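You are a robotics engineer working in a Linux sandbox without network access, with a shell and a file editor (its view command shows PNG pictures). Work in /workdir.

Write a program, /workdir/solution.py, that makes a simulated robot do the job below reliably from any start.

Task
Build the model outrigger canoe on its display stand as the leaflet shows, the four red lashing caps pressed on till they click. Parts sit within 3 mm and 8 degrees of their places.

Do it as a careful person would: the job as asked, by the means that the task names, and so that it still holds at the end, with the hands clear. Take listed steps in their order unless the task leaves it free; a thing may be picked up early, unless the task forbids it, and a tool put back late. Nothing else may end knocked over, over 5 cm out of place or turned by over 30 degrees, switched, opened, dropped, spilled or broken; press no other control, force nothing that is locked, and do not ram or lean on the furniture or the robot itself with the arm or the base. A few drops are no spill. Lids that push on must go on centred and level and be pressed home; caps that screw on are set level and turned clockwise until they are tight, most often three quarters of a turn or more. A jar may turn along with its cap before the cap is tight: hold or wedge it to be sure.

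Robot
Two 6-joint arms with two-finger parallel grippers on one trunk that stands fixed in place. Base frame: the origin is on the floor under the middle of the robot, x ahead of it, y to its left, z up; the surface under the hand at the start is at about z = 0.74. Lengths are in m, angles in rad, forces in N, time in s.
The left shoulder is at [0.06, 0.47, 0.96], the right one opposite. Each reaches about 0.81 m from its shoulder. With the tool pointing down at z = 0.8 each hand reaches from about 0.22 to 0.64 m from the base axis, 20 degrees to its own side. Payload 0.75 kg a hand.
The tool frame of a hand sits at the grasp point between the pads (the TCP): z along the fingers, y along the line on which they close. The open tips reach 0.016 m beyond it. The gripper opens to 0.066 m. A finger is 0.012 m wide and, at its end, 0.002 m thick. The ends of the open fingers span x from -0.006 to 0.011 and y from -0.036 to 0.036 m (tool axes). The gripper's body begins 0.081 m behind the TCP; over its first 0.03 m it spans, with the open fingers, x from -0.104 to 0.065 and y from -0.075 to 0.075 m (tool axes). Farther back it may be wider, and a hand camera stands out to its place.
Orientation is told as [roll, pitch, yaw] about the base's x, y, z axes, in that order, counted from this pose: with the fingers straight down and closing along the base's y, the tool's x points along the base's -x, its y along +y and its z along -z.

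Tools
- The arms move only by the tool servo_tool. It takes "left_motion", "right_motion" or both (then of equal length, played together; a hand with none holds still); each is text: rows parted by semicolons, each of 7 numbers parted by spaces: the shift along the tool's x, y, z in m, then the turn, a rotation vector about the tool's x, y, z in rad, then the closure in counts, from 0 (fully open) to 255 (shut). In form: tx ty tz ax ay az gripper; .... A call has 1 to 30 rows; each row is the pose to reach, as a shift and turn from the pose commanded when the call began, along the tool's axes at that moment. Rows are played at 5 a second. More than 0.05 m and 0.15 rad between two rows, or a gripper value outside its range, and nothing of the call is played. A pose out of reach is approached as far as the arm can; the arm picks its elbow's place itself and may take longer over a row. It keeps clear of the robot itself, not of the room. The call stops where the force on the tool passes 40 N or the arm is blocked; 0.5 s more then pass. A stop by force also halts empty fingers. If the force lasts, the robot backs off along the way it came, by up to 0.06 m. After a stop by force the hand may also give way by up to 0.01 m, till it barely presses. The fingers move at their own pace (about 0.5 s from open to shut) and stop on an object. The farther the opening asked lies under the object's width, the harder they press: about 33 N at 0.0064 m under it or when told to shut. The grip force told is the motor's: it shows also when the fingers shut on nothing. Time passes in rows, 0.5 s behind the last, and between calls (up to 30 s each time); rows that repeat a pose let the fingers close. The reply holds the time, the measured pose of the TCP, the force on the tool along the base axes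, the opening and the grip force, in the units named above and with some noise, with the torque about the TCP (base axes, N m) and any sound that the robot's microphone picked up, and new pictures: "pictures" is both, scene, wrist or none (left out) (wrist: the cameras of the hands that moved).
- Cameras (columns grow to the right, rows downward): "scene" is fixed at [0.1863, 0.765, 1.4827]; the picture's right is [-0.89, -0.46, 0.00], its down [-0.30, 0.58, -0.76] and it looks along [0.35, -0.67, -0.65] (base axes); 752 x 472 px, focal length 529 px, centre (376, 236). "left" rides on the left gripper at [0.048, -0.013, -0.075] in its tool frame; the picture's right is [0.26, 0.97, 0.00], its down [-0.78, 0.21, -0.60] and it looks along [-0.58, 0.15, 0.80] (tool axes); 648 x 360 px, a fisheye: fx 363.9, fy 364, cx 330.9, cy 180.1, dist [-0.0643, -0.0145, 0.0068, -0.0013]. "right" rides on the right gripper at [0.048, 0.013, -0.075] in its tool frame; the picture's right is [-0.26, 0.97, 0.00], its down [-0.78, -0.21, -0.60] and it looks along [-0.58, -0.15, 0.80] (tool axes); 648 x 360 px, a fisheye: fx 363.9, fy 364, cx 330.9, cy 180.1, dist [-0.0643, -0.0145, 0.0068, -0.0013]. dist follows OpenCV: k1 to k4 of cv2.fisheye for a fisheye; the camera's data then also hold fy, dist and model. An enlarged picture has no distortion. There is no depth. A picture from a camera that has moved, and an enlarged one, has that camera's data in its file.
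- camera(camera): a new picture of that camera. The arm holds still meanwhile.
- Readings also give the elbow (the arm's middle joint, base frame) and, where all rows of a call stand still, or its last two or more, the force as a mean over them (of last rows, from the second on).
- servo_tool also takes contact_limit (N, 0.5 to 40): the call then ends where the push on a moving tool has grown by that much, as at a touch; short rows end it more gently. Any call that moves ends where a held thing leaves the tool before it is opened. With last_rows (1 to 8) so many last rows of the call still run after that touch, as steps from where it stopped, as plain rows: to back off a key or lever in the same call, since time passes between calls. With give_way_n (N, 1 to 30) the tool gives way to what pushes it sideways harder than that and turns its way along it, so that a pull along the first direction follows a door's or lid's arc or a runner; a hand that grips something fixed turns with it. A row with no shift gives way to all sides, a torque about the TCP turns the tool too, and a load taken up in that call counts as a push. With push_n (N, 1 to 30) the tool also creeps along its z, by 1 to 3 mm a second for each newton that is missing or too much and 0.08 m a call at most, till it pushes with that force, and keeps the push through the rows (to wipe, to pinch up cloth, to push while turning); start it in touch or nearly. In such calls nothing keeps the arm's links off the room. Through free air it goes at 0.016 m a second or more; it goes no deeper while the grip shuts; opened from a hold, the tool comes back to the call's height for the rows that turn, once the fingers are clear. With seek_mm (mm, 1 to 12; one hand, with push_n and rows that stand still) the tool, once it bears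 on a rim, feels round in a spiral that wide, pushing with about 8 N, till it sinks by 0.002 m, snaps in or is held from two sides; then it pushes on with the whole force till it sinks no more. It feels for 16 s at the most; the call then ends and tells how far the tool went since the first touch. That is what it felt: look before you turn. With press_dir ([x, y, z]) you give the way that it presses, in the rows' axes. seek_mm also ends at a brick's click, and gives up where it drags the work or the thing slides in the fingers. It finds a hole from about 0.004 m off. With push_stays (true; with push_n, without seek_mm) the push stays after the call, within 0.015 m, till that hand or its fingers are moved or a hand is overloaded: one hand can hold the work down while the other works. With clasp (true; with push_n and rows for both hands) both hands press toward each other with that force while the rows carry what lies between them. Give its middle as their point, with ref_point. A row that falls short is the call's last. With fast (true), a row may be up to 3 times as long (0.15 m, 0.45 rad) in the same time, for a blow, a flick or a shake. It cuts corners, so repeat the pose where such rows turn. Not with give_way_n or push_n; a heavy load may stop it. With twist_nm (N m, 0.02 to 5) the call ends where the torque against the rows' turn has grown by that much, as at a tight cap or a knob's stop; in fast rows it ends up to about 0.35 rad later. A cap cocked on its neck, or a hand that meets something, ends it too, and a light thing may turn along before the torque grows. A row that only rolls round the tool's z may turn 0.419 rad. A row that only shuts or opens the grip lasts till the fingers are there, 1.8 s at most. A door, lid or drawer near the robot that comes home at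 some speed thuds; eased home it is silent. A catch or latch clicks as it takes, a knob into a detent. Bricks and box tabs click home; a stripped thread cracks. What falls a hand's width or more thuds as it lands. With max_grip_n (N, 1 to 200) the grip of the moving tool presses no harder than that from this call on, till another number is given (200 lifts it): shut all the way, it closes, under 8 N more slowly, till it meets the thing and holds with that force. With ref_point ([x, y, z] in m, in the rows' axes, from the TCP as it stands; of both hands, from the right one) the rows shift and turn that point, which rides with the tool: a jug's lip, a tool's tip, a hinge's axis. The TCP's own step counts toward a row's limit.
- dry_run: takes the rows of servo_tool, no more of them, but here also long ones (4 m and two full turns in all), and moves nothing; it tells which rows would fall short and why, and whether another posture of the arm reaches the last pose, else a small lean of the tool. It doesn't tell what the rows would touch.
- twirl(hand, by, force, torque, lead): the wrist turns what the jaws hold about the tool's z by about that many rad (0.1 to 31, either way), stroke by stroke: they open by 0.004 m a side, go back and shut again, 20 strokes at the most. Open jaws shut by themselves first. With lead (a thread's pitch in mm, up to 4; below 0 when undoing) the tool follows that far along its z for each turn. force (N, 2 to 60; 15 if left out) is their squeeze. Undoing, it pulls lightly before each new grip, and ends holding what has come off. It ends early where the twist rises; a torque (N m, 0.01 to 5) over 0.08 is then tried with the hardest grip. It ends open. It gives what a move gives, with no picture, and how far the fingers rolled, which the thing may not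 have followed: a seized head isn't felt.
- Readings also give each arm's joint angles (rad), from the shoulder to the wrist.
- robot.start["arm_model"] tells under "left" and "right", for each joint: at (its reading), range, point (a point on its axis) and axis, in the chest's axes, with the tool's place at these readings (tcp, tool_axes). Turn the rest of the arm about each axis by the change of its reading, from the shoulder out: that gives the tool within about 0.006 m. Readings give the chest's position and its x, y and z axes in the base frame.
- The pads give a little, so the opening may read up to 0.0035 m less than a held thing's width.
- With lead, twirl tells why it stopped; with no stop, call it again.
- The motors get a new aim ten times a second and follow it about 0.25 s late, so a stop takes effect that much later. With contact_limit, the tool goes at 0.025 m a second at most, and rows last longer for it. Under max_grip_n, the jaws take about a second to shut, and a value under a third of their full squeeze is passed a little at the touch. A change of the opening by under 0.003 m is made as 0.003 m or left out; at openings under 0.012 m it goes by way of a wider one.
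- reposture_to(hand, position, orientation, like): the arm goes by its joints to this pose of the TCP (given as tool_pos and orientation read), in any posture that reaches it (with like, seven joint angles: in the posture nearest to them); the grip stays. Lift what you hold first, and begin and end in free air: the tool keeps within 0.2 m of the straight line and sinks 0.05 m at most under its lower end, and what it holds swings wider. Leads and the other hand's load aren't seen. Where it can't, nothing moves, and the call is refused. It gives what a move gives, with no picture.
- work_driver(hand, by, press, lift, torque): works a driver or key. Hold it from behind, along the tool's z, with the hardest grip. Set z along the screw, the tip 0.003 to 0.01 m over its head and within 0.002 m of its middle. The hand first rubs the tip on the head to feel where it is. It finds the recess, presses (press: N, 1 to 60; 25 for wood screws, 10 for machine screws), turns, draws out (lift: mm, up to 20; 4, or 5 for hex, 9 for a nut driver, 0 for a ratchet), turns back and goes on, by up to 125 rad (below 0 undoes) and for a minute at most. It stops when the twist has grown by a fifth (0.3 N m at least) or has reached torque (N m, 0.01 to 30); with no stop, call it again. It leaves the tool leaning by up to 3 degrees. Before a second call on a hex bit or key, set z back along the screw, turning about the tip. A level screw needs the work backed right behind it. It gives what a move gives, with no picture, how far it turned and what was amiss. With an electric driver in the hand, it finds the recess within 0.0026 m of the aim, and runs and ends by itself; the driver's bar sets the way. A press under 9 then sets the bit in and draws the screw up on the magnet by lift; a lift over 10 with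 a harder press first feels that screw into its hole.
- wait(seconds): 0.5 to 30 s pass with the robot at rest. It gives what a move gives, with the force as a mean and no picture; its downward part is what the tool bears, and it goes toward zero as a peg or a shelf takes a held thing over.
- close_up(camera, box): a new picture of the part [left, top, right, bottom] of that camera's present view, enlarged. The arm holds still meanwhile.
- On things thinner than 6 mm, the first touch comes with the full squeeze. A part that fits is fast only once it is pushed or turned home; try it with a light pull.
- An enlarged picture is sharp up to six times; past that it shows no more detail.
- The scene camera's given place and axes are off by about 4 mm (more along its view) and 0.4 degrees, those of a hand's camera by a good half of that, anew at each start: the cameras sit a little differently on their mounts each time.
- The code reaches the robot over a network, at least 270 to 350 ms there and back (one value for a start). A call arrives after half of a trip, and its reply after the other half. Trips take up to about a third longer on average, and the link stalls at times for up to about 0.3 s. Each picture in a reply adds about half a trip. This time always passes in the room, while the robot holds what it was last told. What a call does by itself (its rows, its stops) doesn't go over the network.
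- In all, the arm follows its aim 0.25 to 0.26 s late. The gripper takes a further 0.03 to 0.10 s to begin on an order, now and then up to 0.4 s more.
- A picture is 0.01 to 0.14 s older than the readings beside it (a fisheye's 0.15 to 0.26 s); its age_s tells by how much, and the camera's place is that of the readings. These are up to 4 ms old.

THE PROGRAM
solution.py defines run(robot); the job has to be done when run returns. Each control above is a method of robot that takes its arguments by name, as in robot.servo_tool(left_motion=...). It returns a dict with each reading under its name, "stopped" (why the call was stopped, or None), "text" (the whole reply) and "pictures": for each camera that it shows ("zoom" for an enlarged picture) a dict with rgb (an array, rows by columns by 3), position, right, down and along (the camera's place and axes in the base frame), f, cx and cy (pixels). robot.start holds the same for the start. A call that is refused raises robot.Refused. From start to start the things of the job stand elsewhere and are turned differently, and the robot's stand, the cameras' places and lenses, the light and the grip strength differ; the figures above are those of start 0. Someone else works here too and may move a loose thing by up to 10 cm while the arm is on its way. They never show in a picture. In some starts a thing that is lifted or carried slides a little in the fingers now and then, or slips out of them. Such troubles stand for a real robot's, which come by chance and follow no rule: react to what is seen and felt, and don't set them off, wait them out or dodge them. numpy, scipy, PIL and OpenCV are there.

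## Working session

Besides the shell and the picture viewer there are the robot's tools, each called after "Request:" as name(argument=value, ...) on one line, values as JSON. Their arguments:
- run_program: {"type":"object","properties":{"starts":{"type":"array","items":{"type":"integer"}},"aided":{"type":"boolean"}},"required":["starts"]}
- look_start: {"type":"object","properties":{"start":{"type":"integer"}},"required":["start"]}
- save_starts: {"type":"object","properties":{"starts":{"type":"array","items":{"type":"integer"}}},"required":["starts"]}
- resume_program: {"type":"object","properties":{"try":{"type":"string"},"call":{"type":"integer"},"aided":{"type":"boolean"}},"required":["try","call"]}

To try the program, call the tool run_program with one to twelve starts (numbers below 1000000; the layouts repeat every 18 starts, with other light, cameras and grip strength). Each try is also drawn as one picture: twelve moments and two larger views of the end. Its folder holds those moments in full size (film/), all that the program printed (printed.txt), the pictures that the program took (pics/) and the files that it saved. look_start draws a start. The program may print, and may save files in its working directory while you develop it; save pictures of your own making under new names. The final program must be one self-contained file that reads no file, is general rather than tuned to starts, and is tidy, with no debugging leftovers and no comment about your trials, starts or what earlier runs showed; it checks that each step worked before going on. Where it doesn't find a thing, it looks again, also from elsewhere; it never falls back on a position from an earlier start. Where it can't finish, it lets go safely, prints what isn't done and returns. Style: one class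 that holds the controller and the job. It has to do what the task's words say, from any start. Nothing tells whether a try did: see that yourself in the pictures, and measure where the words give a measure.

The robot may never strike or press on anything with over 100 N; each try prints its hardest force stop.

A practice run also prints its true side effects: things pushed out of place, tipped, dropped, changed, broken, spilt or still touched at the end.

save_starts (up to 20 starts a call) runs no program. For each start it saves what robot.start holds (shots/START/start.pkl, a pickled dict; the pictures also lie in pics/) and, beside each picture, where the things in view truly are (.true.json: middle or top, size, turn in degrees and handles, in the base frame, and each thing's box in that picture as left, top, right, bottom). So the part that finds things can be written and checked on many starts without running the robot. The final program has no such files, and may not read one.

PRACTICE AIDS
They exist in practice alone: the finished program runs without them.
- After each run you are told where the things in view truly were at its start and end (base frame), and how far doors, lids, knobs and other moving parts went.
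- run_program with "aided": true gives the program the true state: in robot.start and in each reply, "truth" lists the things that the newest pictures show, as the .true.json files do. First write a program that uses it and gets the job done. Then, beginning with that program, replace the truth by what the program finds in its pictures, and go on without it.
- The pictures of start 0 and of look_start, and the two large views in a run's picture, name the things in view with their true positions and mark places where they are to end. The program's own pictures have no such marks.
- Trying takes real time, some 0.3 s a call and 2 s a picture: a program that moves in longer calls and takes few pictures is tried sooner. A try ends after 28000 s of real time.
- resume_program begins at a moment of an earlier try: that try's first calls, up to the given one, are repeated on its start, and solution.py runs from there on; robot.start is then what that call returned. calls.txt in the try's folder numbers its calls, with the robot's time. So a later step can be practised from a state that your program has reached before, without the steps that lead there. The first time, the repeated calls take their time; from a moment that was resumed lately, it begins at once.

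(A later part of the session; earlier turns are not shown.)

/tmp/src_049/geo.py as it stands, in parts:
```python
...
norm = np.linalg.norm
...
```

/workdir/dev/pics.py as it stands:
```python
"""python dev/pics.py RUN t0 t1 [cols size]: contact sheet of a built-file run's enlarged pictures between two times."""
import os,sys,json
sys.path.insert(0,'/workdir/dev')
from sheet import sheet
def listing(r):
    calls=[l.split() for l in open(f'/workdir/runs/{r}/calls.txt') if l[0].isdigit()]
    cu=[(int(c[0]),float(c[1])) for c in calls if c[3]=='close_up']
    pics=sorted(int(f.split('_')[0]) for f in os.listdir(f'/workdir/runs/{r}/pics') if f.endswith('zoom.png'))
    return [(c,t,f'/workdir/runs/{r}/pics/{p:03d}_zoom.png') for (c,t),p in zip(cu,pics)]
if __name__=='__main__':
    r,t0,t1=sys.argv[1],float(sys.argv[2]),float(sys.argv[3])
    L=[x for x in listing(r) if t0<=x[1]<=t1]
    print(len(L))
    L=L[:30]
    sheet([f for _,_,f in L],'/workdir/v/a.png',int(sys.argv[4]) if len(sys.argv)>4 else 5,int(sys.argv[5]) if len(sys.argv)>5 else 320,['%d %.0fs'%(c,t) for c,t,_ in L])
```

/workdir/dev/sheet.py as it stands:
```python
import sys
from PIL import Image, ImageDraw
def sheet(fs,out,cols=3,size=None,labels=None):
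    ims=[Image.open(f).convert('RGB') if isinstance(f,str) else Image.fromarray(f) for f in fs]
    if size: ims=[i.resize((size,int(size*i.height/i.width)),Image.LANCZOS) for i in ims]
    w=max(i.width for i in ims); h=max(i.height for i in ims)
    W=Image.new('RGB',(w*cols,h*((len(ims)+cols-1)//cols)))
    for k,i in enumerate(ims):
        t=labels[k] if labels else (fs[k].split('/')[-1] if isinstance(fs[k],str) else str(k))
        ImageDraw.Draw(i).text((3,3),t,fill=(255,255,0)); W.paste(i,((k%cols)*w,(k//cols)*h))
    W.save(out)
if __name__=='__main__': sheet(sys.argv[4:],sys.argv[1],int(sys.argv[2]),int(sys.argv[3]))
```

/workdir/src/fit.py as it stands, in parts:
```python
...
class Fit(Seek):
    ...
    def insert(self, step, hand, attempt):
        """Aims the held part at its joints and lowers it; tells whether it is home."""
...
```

View /workdir/v/a.png

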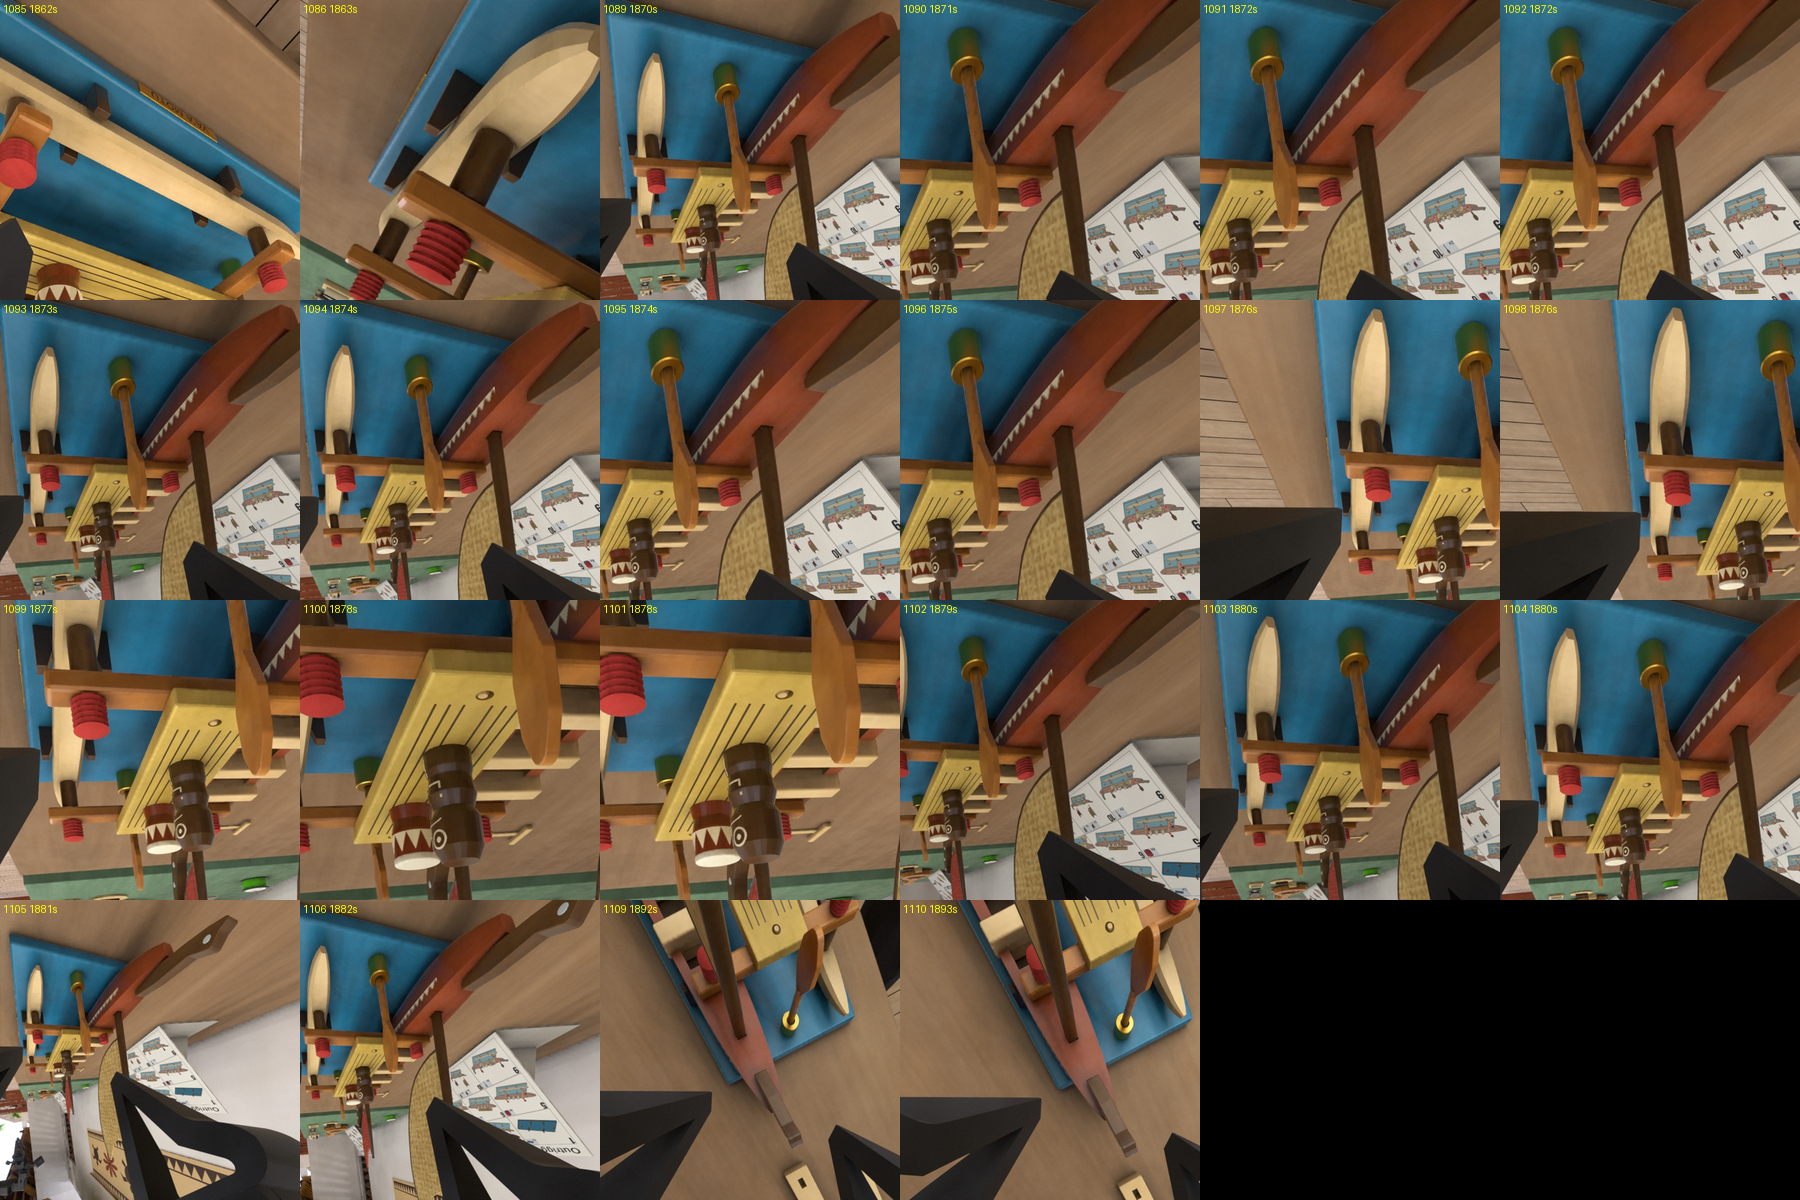

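```bash
cd /workdir && export OMP_NUM_THREADS=1 && cat runs/058_start101/printed.txt; sed -n 84,118p src/kit.py; cat > dev/ends.py <<'E'
"""python dev/ends.py RUNPREFIX starts...: last film frame (cropped) and closing review pictures per try."""
import sys,glob
sys.path.insert(0,'/workdir/dev')
from pics import listing
from sheet import sheet
from PIL import Image
import numpy as np
ims,labels=[],[]
for s in sys.argv[2:]:
    r=f'{sys.argv[1]}_start{s}'
    f=sorted(glob.glob(f'/workdir/runs/{r}/film/*.png'))[-1]
    a=np.array(Image.open(f).convert('RGB')); 
    blue=(a[...,2].astype(int)-a[...,0]>55)&(a[...,2].astype(int)-a[...,1]>12)
    blue[:120]=0
    import cv2
    n,lab,st,c=cv2.connectedComponentsWithStats(cv2.dilate(blue.astype(np.uint8),np.ones((9,9))))
    x,y=c[1+st[1:,4].argmax()].astype(int)
    x0,y0=np.clip(x-95,0,440),np.clip(y-140,0,200)
    ims.append(a[y0:y0+200,x0:x0+200]); labels.append(s+' end')
    L=listing(r); T=L[-1][1]; L=[x for x in L if x[1]>T-40]
    groups=[[L[0]]]
    for x in L[1:]:
        if x[0]-groups[-1][-1][0]>1: groups.append([])
        groups[-1].append(x)
    big=max(groups,key=len)
    picks=[big[0],big[len(big)*2//3],groups[-1][0],groups[-1][-1]]
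    for c,t,p in picks: ims.append(np.array(Image.open(p).convert('RGB').resize((400,400)))); labels.append('%s %.0fs'%(s,t))
sheet(ims,'/workdir/v/a.png',5,380,labels)
E
python dev/ends.py 058 101 102 103 104
```

```text
At 629 s: the boom is not where it was
The canoe is built.


def leaflet():
    """The steps in the leaflet's order.

    Each has a part's place on the stand (mm), how deep the part goes in, and its joints: the step that holds it there
    and the point of the part that first engages.
    """
    steps = []

    def step(name, place, depth, *joints):
        steps.append(Record(kind=name, T=placed(*place), depth=depth * MM, thing=None, done=False, suspect=False, clicked=False, attempts=0, failures=[],
                            hosts=[host for host, _ in joints], points=np.array([point for _, point in joints]) * MM))
        return steps[-1]

    keel, foot, hull_y, float_y = 21.3, (0, 0, 0), 54.75, -61.25
    deck, middle = keel + 39.6, (hull_y + float_y) / 2
    stand = step("stand", (0, 0, 0), 0)
    outrigger = step("float", (0, float_y, keel), 12, (stand, (-50, 0, 0)), (stand, (50, 0, 0)))
    hull = step("hull", (0, hull_y, keel), 12, (stand, (-60, 0, 0)), (stand, (60, 0, 0)))
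    for x in (46, 0, -46):
        step("seat", (x, hull_y, deck - 13.2), 13.2, (hull, foot))
    booms = [step("boom", (x, middle, deck), 19.4, (hull, (0, 58, 0)), (outrigger, (0, -58, 0))) for x in (85, -85)]
    for host, x in itertools.product((hull, outrigger), (85, -85)):
        step("cap", (x, host.T[1, 3] / MM, deck + 10.7), 8.7, (host, foot))
    platform = step("platform", (0, middle, deck + 9.8), 9.2, (booms[0], (85, 0, 0)), (booms[1], (-85, 0, 0)))
    step("tiki", (-36, middle, deck + 18.8), 10, (platform, foot))
    step("drum", (36, middle, deck + 18.8), 10, (platform, foot))
    step("prow", (-178, hull_y, deck), 15.2, (hull, (0, 0, -15.2)))
    step("stern", (178, hull_y, deck), 15.2, (hull, (0, 0, -15.2)))
    for x in (128.3, -128.3):
        step("paddle", (x, -5.3, 14), 16.3, (stand, foot))
    step("large_sail", (-128, hull_y, deck - 14), 14, (hull, foot))
    step("small_sail", (128, hull_y, deck - 14), 14, (hull, foot))
    return steps
```

View /workdir/v/a.png

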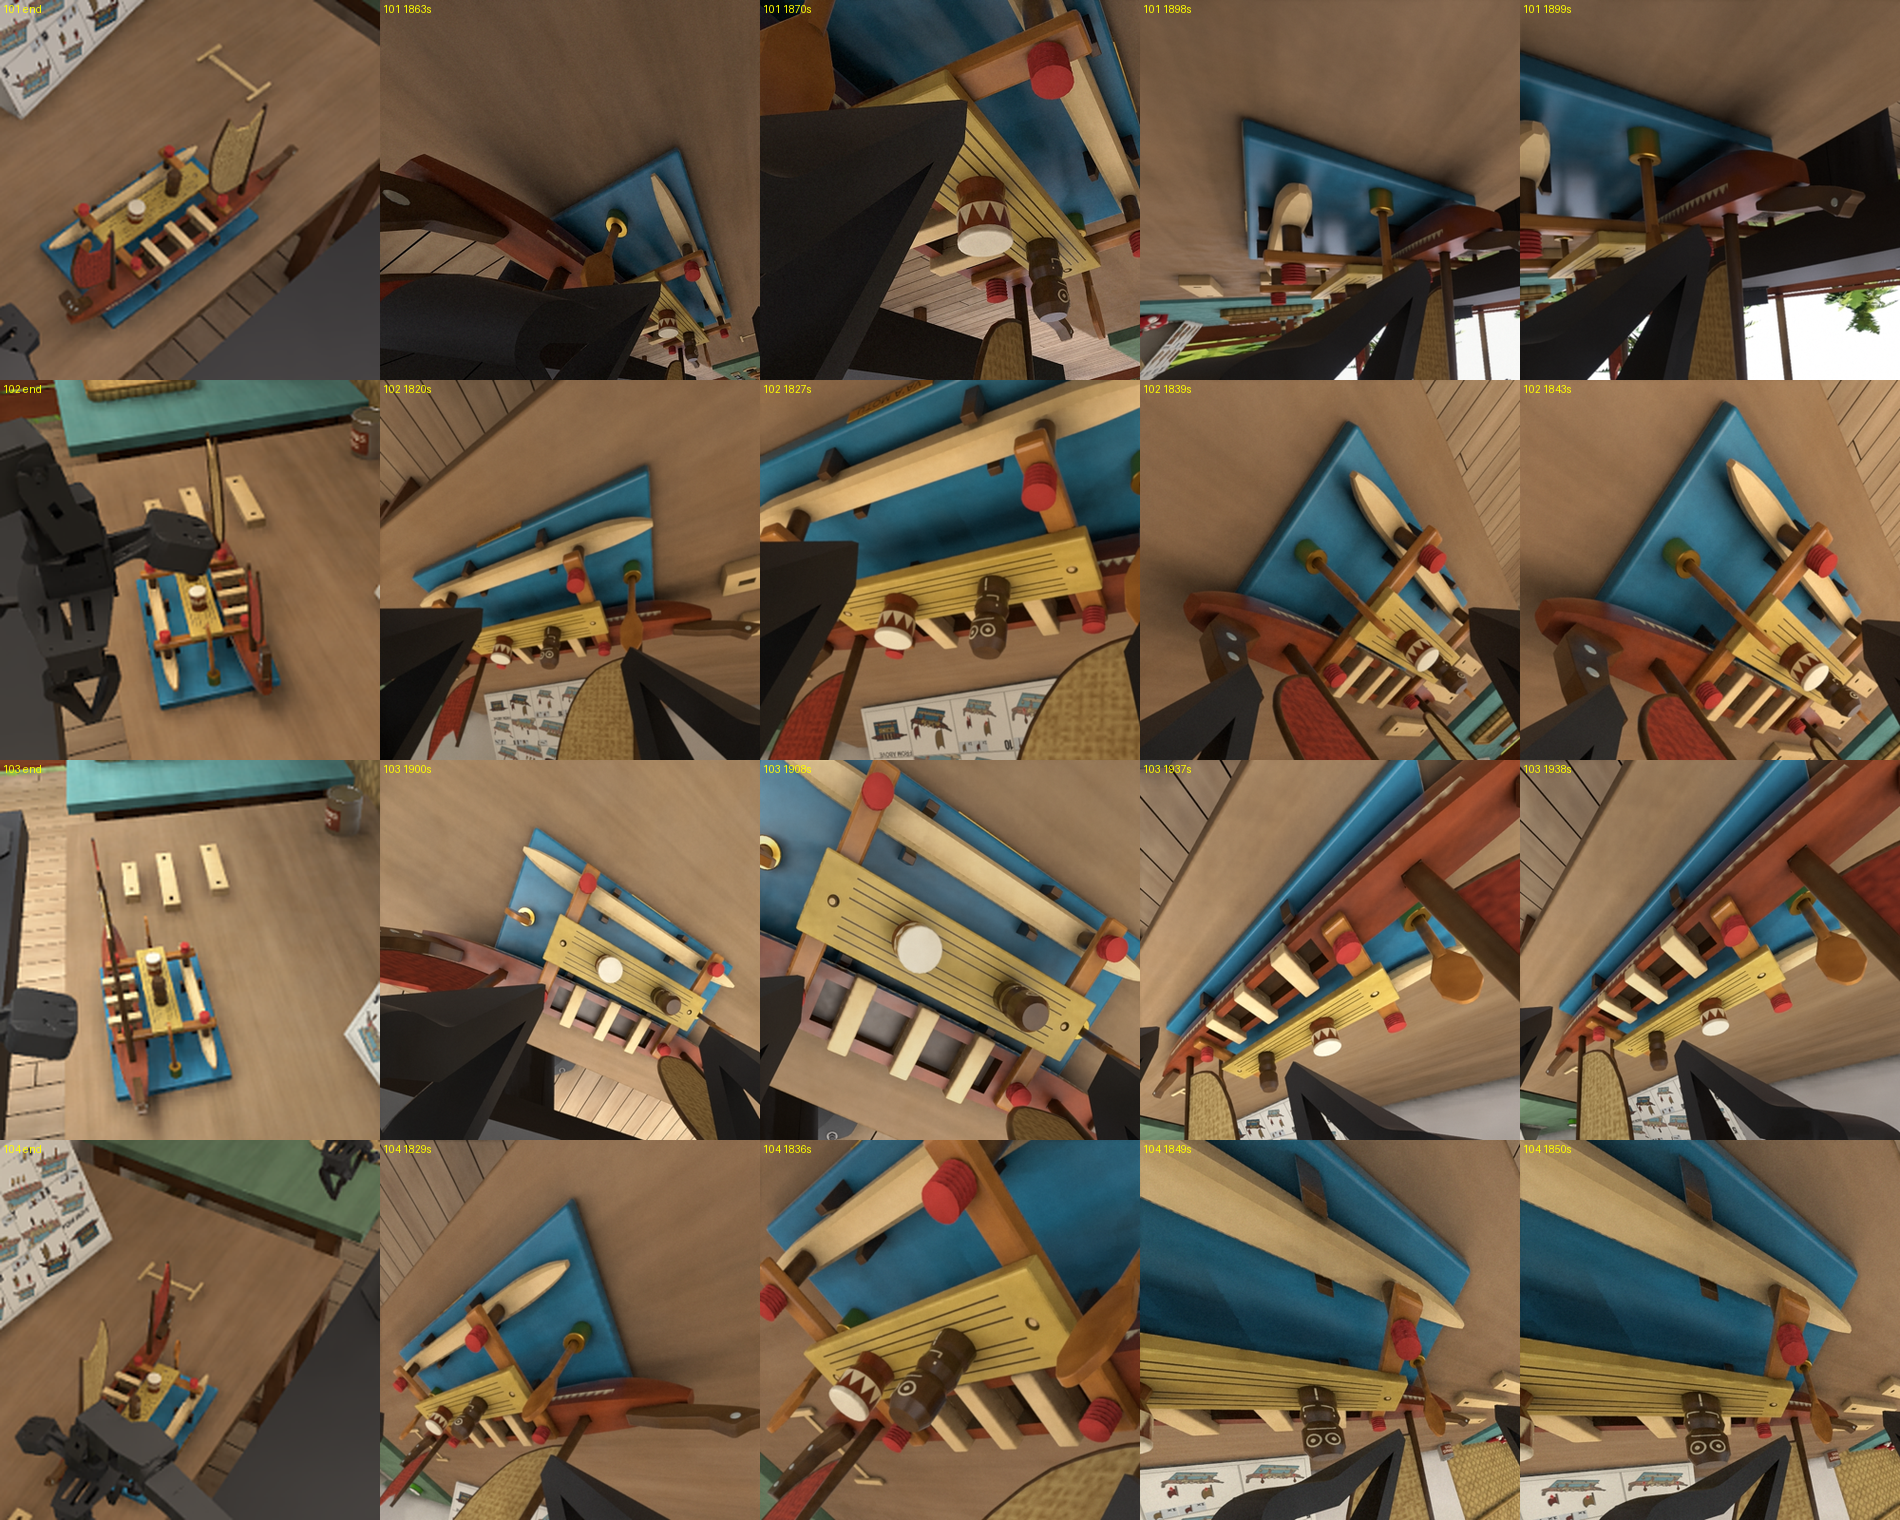

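```bash
cd /workdir && export OMP_NUM_THREADS=1 && python dev/ends.py 058 105 106 107
```

```text
(no output)
```

View /workdir/v/a.png

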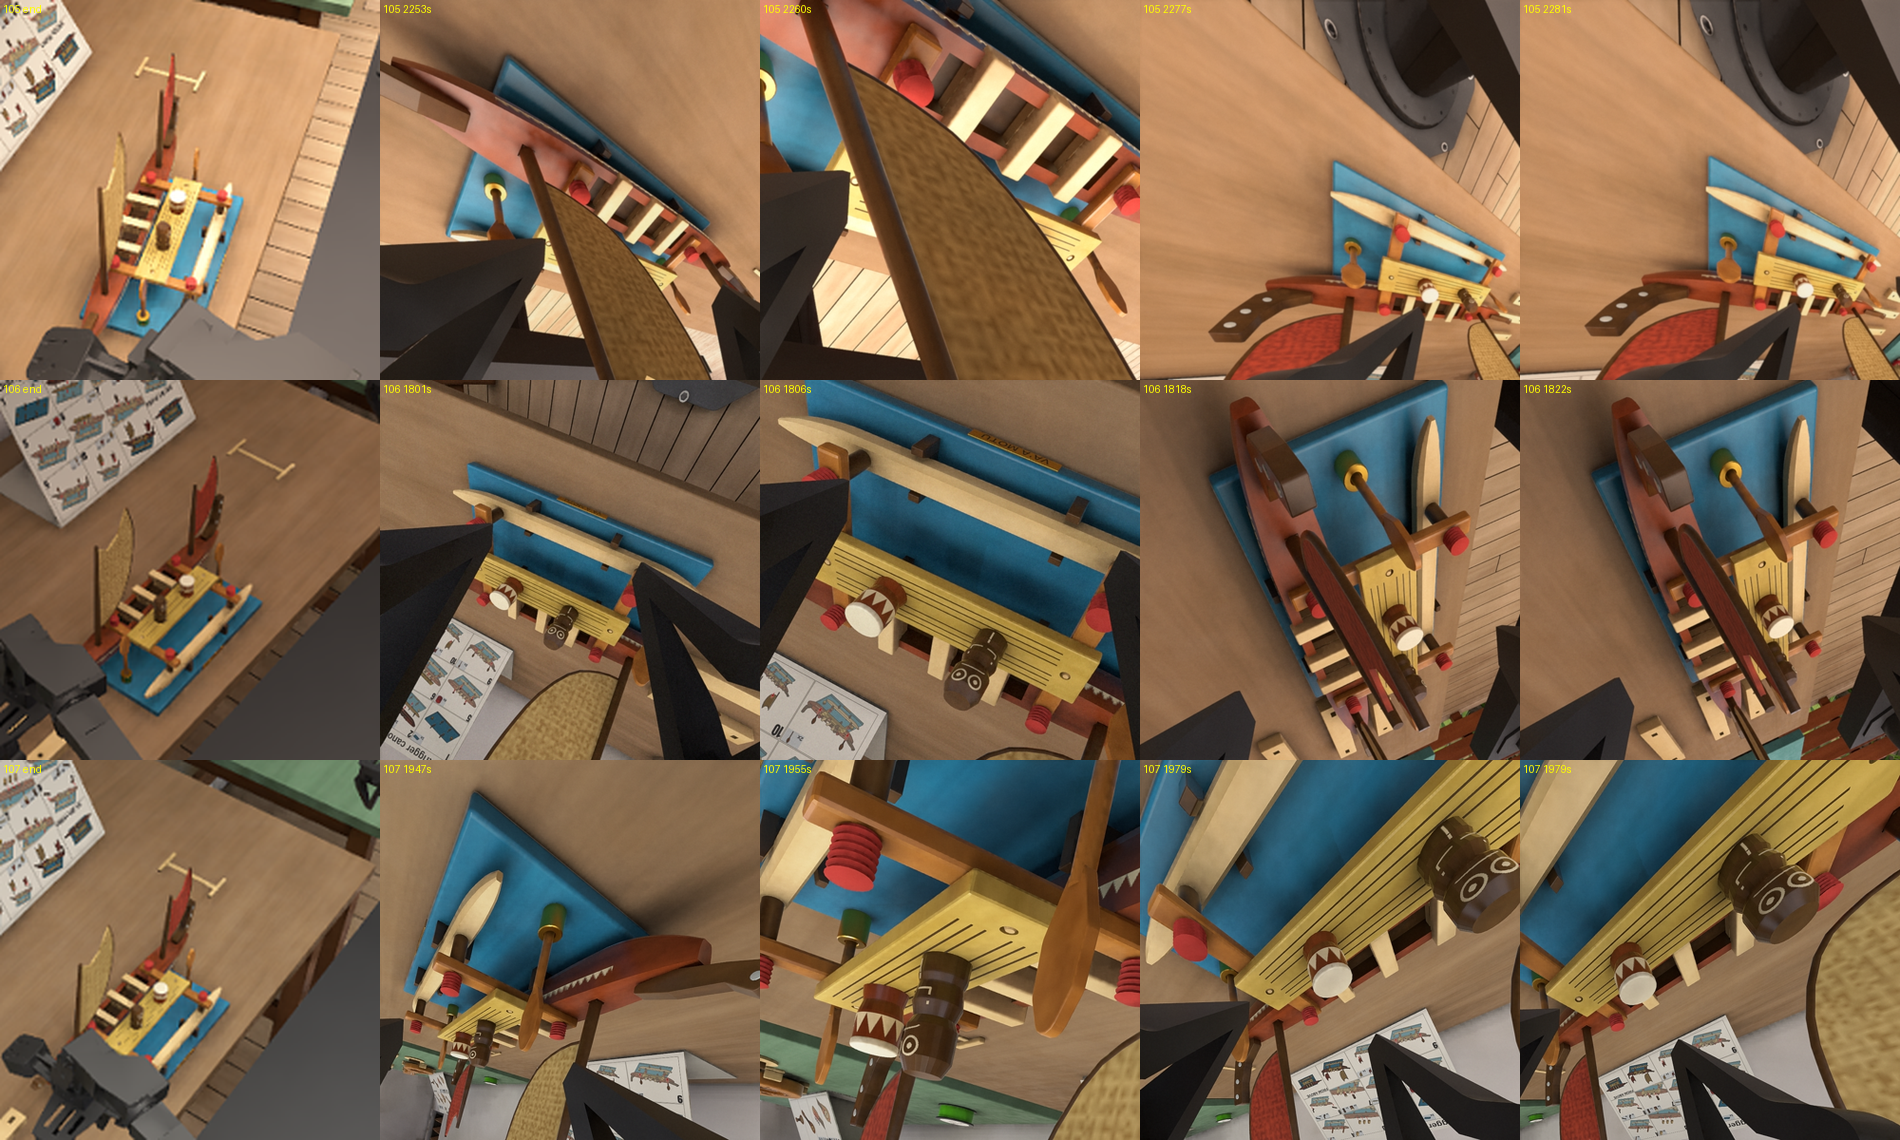

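```bash
cd /workdir && mkdir -p dev/ends && cat > dev/ends/058.txt <<'E'
100 canoe display stand middle [0.392, 0.021, 0.758], turned -91.0 degrees; canoe hull middle [0.446, 0.02, 0.791], turned 89.0 degrees; outrigger float middle [0.33, 0.022, 0.791], turned -91.0 degrees; outrigger boom middle [0.386, -0.063, 0.811], turned -91.0 degrees; outrigger boom middle [0.39, 0.106, 0.811], turned -91.0 degrees; canoe seat middle [0.446, 0.066, 0.799], turned -91.0 degrees; canoe seat middle [0.446, 0.02, 0.799], turned -91.0 degrees; canoe seat middle [0.444, -0.026, 0.799], turned -91.0 degrees; bamboo platform middle [0.388, 0.022, 0.821], turned 89.0 degrees; tiki figure middle [0.389, 0.057, 0.845], turned -90.0 degrees; little drum middle [0.388, -0.014, 0.836], turned 104.0 degrees; carved prow middle [0.45, 0.226, 0.809], turned -91.0 degrees; tall stern post middle [0.442, -0.171, 0.833], turned -91.0 degrees; paddle middle [0.389, 0.148, 0.809], turned -90.0 degrees; paddle middle [0.384, -0.108, 0.809], turned -91.0 degrees; large beige sail middle [0.448, 0.1, 0.915], turned -91.0 degrees
101 canoe display stand middle [0.391, -0.003, 0.758], turned 88.0 degrees; canoe hull middle [0.337, -0.001, 0.791], turned -92.0 degrees; outrigger float middle [0.453, -0.005, 0.791], turned -92.0 degrees; outrigger boom middle [0.398, 0.082, 0.811], turned 88.0 degrees; outrigger boom middle [0.392, -0.088, 0.811], turned -92.0 degrees; canoe seat middle [0.339, 0.045, 0.799], turned -92.0 degrees; canoe seat middle [0.337, -0.001, 0.799], turned -92.0 degrees; canoe seat middle [0.336, -0.047, 0.799], turned 88.0 degrees; bamboo platform middle [0.395, -0.003, 0.821], turned -92.0 degrees; tiki figure middle [0.394, -0.04, 0.845], turned 86.0 degrees; little drum middle [0.396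, 0.033, 0.836], turned 99.0 degrees; carved prow middle [0.33, -0.207, 0.809], turned 88.0 degrees; tall stern post middle [0.345, 0.191, 0.833], turned 88.0 degrees; paddle middle [0.399, 0.128, 0.809], turned 88.0 degrees; paddle middle [0.392, -0.134, 0.809], turned -93.0 degrees; large beige sail middle [0.334, -0.081, 0.915], turned 88.0 degrees
102 canoe display stand middle [0.397, -0.016, 0.758], turned -93.0 degrees; canoe hull middle [0.452, -0.019, 0.791], turned -93.0 degrees; outrigger float middle [0.336, -0.014, 0.791], turned -93.0 degrees; outrigger boom middle [0.39, -0.102, 0.811], turned 87.0 degrees; outrigger boom middle [0.398, 0.068, 0.811], turned 87.0 degrees; canoe seat middle [0.45, -0.064, 0.799], turned -93.0 degrees; canoe seat middle [0.452, -0.019, 0.799], turned -93.0 degrees; canoe seat middle [0.454, 0.027, 0.799], turned 87.0 degrees; bamboo platform middle [0.394, -0.016, 0.821], turned -93.0 degrees; tiki figure middle [0.396, 0.019, 0.845], turned -91.0 degrees; little drum middle [0.392, -0.052, 0.836], turned 64.0 degrees; carved prow middle [0.462, 0.187, 0.809], turned -93.0 degrees; tall stern post middle [0.443, -0.211, 0.833], turned -93.0 degrees; paddle middle [0.4, 0.109, 0.809], turned -93.0 degrees; paddle middle [0.386, -0.144, 0.809], turned -92.0 degrees; large beige sail middle [0.455, 0.061, 0.915], turned -93.0 degrees
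103 canoe display stand middle [0.407, 0.005, 0.758], turned 93.0 degrees; canoe hull middle [0.352, 0.002, 0.791], turned -86.0 degrees; outrigger float middle [0.468, 0.008, 0.791], turned -87.0 degrees; outrigger boom middle [0.405, 0.089, 0.811], turned 93.0 degrees; outrigger boom middle [0.415, -0.08, 0.811], turned 93.0 degrees; canoe seat middle [0.352, 0.002, 0.799], turned -86.0 degrees; canoe seat middle [0.348, 0.048, 0.799], turned -86.0 degrees; canoe seat middle [0.354, -0.044, 0.799], turned -86.0 degrees; bamboo platform middle [0.41, 0.004, 0.821], turned 93.0 degrees; tiki figure middle [0.412, -0.032, 0.845], turned 90.0 degrees; little drum middle [0.409, 0.04, 0.836], turned 43.0 degrees; carved prow middle [0.365, -0.203, 0.809], turned 94.0 degrees; tall stern post middle [0.34, 0.194, 0.833], turned 94.0 degrees; paddle middle [0.406, 0.133, 0.809], turned 92.0 degrees; paddle middle [0.418, -0.123, 0.809], turned -88.0 degrees; large beige sail middle [0.357, -0.078, 0.915], turned 94.0 degrees
104 canoe display stand middle [0.388, 0.03, 0.758], turned -88.0 degrees; canoe hull middle [0.441, 0.032, 0.791], turned -88.0 degrees; outrigger float middle [0.326, 0.027, 0.791], turned -88.0 degrees; outrigger boom middle [0.38, 0.115, 0.811], turned -87.0 degrees; outrigger boom middle [0.387, -0.055, 0.811], turned 93.0 degrees; canoe seat middle [0.44, 0.078, 0.799], turned -88.0 degrees; canoe seat middle [0.441, 0.032, 0.799], turned -88.0 degrees; canoe seat middle [0.443, -0.013, 0.799], turned -88.0 degrees; bamboo platform middle [0.384, 0.029, 0.821], turned 92.0 degrees; tiki figure middle [0.383, 0.065, 0.845], turned -88.0 degrees; little drum middle [0.386, -0.008, 0.836], turned -42.0 degrees; carved prow middle [0.434, 0.238, 0.809],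 turned -88.0 degrees; tall stern post middle [0.449, -0.16, 0.833], turned -88.0 degrees; paddle middle [0.388, -0.099, 0.809], turned -87.0 degrees; paddle middle [0.377, 0.158, 0.809], turned -88.0 degrees; large beige sail middle [0.439, 0.113, 0.915], turned -88.0 degrees
105 canoe display stand middle [0.389, 0.015, 0.758], turned -88.0 degrees; canoe hull middle [0.443, 0.017, 0.791], turned 93.0 degrees; outrigger float middle [0.328, 0.012, 0.791], turned -87.0 degrees; outrigger boom middle [0.381, 0.099, 0.811], turned -87.0 degrees; outrigger boom middle [0.39, -0.071, 0.811], turned -87.0 degrees; canoe seat middle [0.441, 0.063, 0.799], turned 93.0 degrees; canoe seat middle [0.443, 0.017, 0.799], turned 94.0 degrees; canoe seat middle [0.446, -0.029, 0.799], turned -86.0 degrees; bamboo platform middle [0.386, 0.014, 0.821], turned -87.0 degrees; tiki figure middle [0.383, 0.05, 0.845], turned -85.0 degrees; little drum middle [0.388, -0.023, 0.836], turned -33.0 degrees; carved prow middle [0.431, 0.223, 0.809], turned -87.0 degrees; tall stern post middle [0.455, -0.175, 0.833], turned -87.0 degrees; paddle middle [0.389, -0.113, 0.809], turned 92.0 degrees; paddle middle [0.378, 0.142, 0.809], turned 91.0 degrees; large beige sail middle [0.439, 0.097, 0.915], turned -87.0 degrees
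106 canoe display stand middle [0.39, -0.025, 0.758], turned -89.0 degrees; canoe hull middle [0.443, -0.024, 0.791], turned 92.0 degrees; outrigger float middle [0.328, -0.026, 0.791], turned -88.0 degrees; outrigger boom middle [0.388, -0.11, 0.811], turned -88.0 degrees; outrigger boom middle [0.383, 0.06, 0.811], turned 91.0 degrees; canoe seat middle [0.445, -0.069, 0.799], turned 93.0 degrees; canoe seat middle [0.443, -0.024, 0.799], turned 92.0 degrees; canoe seat middle [0.441, 0.022, 0.799], turned -88.0 degrees; bamboo platform middle [0.385, -0.025, 0.821], turned -88.0 degrees; tiki figure middle [0.384, 0.011, 0.845], turned -88.0 degrees; little drum middle [0.386, -0.061, 0.836], turned 167.0 degrees; carved prow middle [0.436, 0.182, 0.809], turned -88.0 degrees; tall stern post middle [0.45, -0.216, 0.833], turned -88.0 degrees; paddle middle [0.387, -0.153, 0.809], turned 91.0 degrees; paddle middle [0.381, 0.103, 0.809], turned 92.0 degrees; large beige sail middle [0.44, 0.057, 0.915], turned -88.0 degrees
107 canoe display stand middle [0.387, 0.042, 0.758], turned -90.0 degrees; canoe hull middle [0.441, 0.041, 0.791], turned -91.0 degrees; outrigger float middle [0.325, 0.042, 0.791], turned -91.0 degrees; outrigger boom middle [0.382, -0.043, 0.811], turned -90.0 degrees; outrigger boom middle [0.384, 0.127, 0.811], turned -90.0 degrees; canoe seat middle [0.441, 0.088, 0.799], turned -91.0 degrees; canoe seat middle [0.44, -0.004, 0.799], turned -91.0 degrees; canoe seat middle [0.441, 0.041, 0.799], turned 89.0 degrees; bamboo platform middle [0.382, 0.042, 0.821], turned -90.0 degrees; tiki figure middle [0.383, 0.078, 0.845], turned -89.0 degrees; little drum middle [0.382, 0.007, 0.836], turned 87.0 degrees; carved prow middle [0.444, 0.247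, 0.809], turned -91.0 degrees; tall stern post middle [0.438, -0.151, 0.833], turned -91.0 degrees; paddle middle [0.38, -0.086, 0.809], turned 89.0 degrees; paddle middle [0.382, 0.17, 0.809], turned -91.0 degrees; large beige sail middle [0.442, 0.122, 0.915], turned -91.0 degrees
E
cat > dev/tol.py <<'E'
"""python dev/tol.py dev/ends/058.txt: true end poses in the stand's frame against their places."""
import re,sys,numpy as np
NOM={'hull':[(0,54,791)],'float':[(0,-62,791)],'boom':[(85,-4,811),(-85,-4,811)],'seat':[(x,54,799) for x in(46,0,-46)],'platform':[(0,-4,821)],
     'figure':[(-36,-4,845)],'drum':[(36,-4,836)],'prow':[(-206,54,809)],'post':[(192,54,833)],'paddle':[(128,-6,809),(-128,-6,809)],'beige sail':[(-80,54,915)],'red sail':[(165,54,886)]}
for line in open(sys.argv[1]):
    items=[(n.strip(),np.array(eval(p))*1e3,float(a)) for n,p,a in re.findall(r'([a-z ]+) middle (\[.*?\]), turned (\S+) degrees',line)]
    (_,p0,a0),rest=items[0],items[1:]
    best=None
    for da in np.linspace(-.5,.5,11):
        a=np.radians(a0+da); R=np.array([[np.cos(a),np.sin(a)],[-np.sin(a),np.cos(a)]]); out=[]
        for n,p,t in rest:
            k=next(k for k in NOM if n.endswith(k)); l=np.r_[R@(p-p0)[:2],p[2]]
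            e=min((l-q for q in NOM[k]),key=np.linalg.norm); m=360 if k in('figure','prow','post','beige sail','red sail') else 180
            out.append((k,e,0 if k=='drum' else (t-a0+m/2)%m-m/2))
        c=sum(e@e for _,e,_ in out)
        if best is None or c<best[0]: best=c,out
    out=sorted(best[1],key=lambda o:-np.linalg.norm(o[1]))
    print(line.split()[0],len(rest),'worst:',[(k,e.round(1).tolist()) for k,e,_ in out[:3]],'turn',max(((abs(t),k) for k,_,t in out)))
E
python dev/tol.py dev/ends/058.txt
```

```text
100 15 worst: [('paddle', [1.1, 0.5, 0.0]), ('paddle', [1.1, 0.6, 0.0]), ('drum', [-0.9, 0.7, 0.0])] turn (1.0, 'paddle')
101 15 worst: [('paddle', [3.2, 2.6, 0.0]), ('paddle', [-2.9, 0.4, 0.0]), ('post', [0.3, -1.3, 0.0])] turn (2.0, 'figure')
102 15 worst: [('paddle', [3.0, 2.9, 0.0]), ('boom', [1.2, 1.2, 0.0]), ('figure', [1.1, 1.3, 0.0])] turn (2.0, 'figure')
103 15 worst: [('seat', [0.2, 2.5, 0.0]), ('post', [0.4, 2.3, 0.0]), ('paddle', [-0.4, 2.2, 0.0])] turn (3.0, 'figure')
104 15 worst: [('drum', [1.9, 0.5, 0.0]), ('paddle', [0.9, 0.8, 0.0]), ('seat', [-0.8, -0.8, 0.0])] turn (1.0, 'paddle')
105 15 worst: [('post', [0.7, 3.6, 0.0]), ('prow', [0.0, -3.0, 0.0]), ('drum', [1.9, 1.3, 0.0])] turn (3.0, 'figure')
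106 15 worst: [('prow', [0.3, -2.6, 0.0]), ('beige sail', [-0.7, -1.9, 0.0]), ('seat', [0.4, -1.8, 0.0])] turn (2.0, 'seat')
107 15 worst: [('post', [0.5, -1.3, 0.0]), ('prow', [0.5, 1.2, 0.0]), ('drum', [-1.0, -0.7, 0.0])] turn (1.0, 'seat')
```

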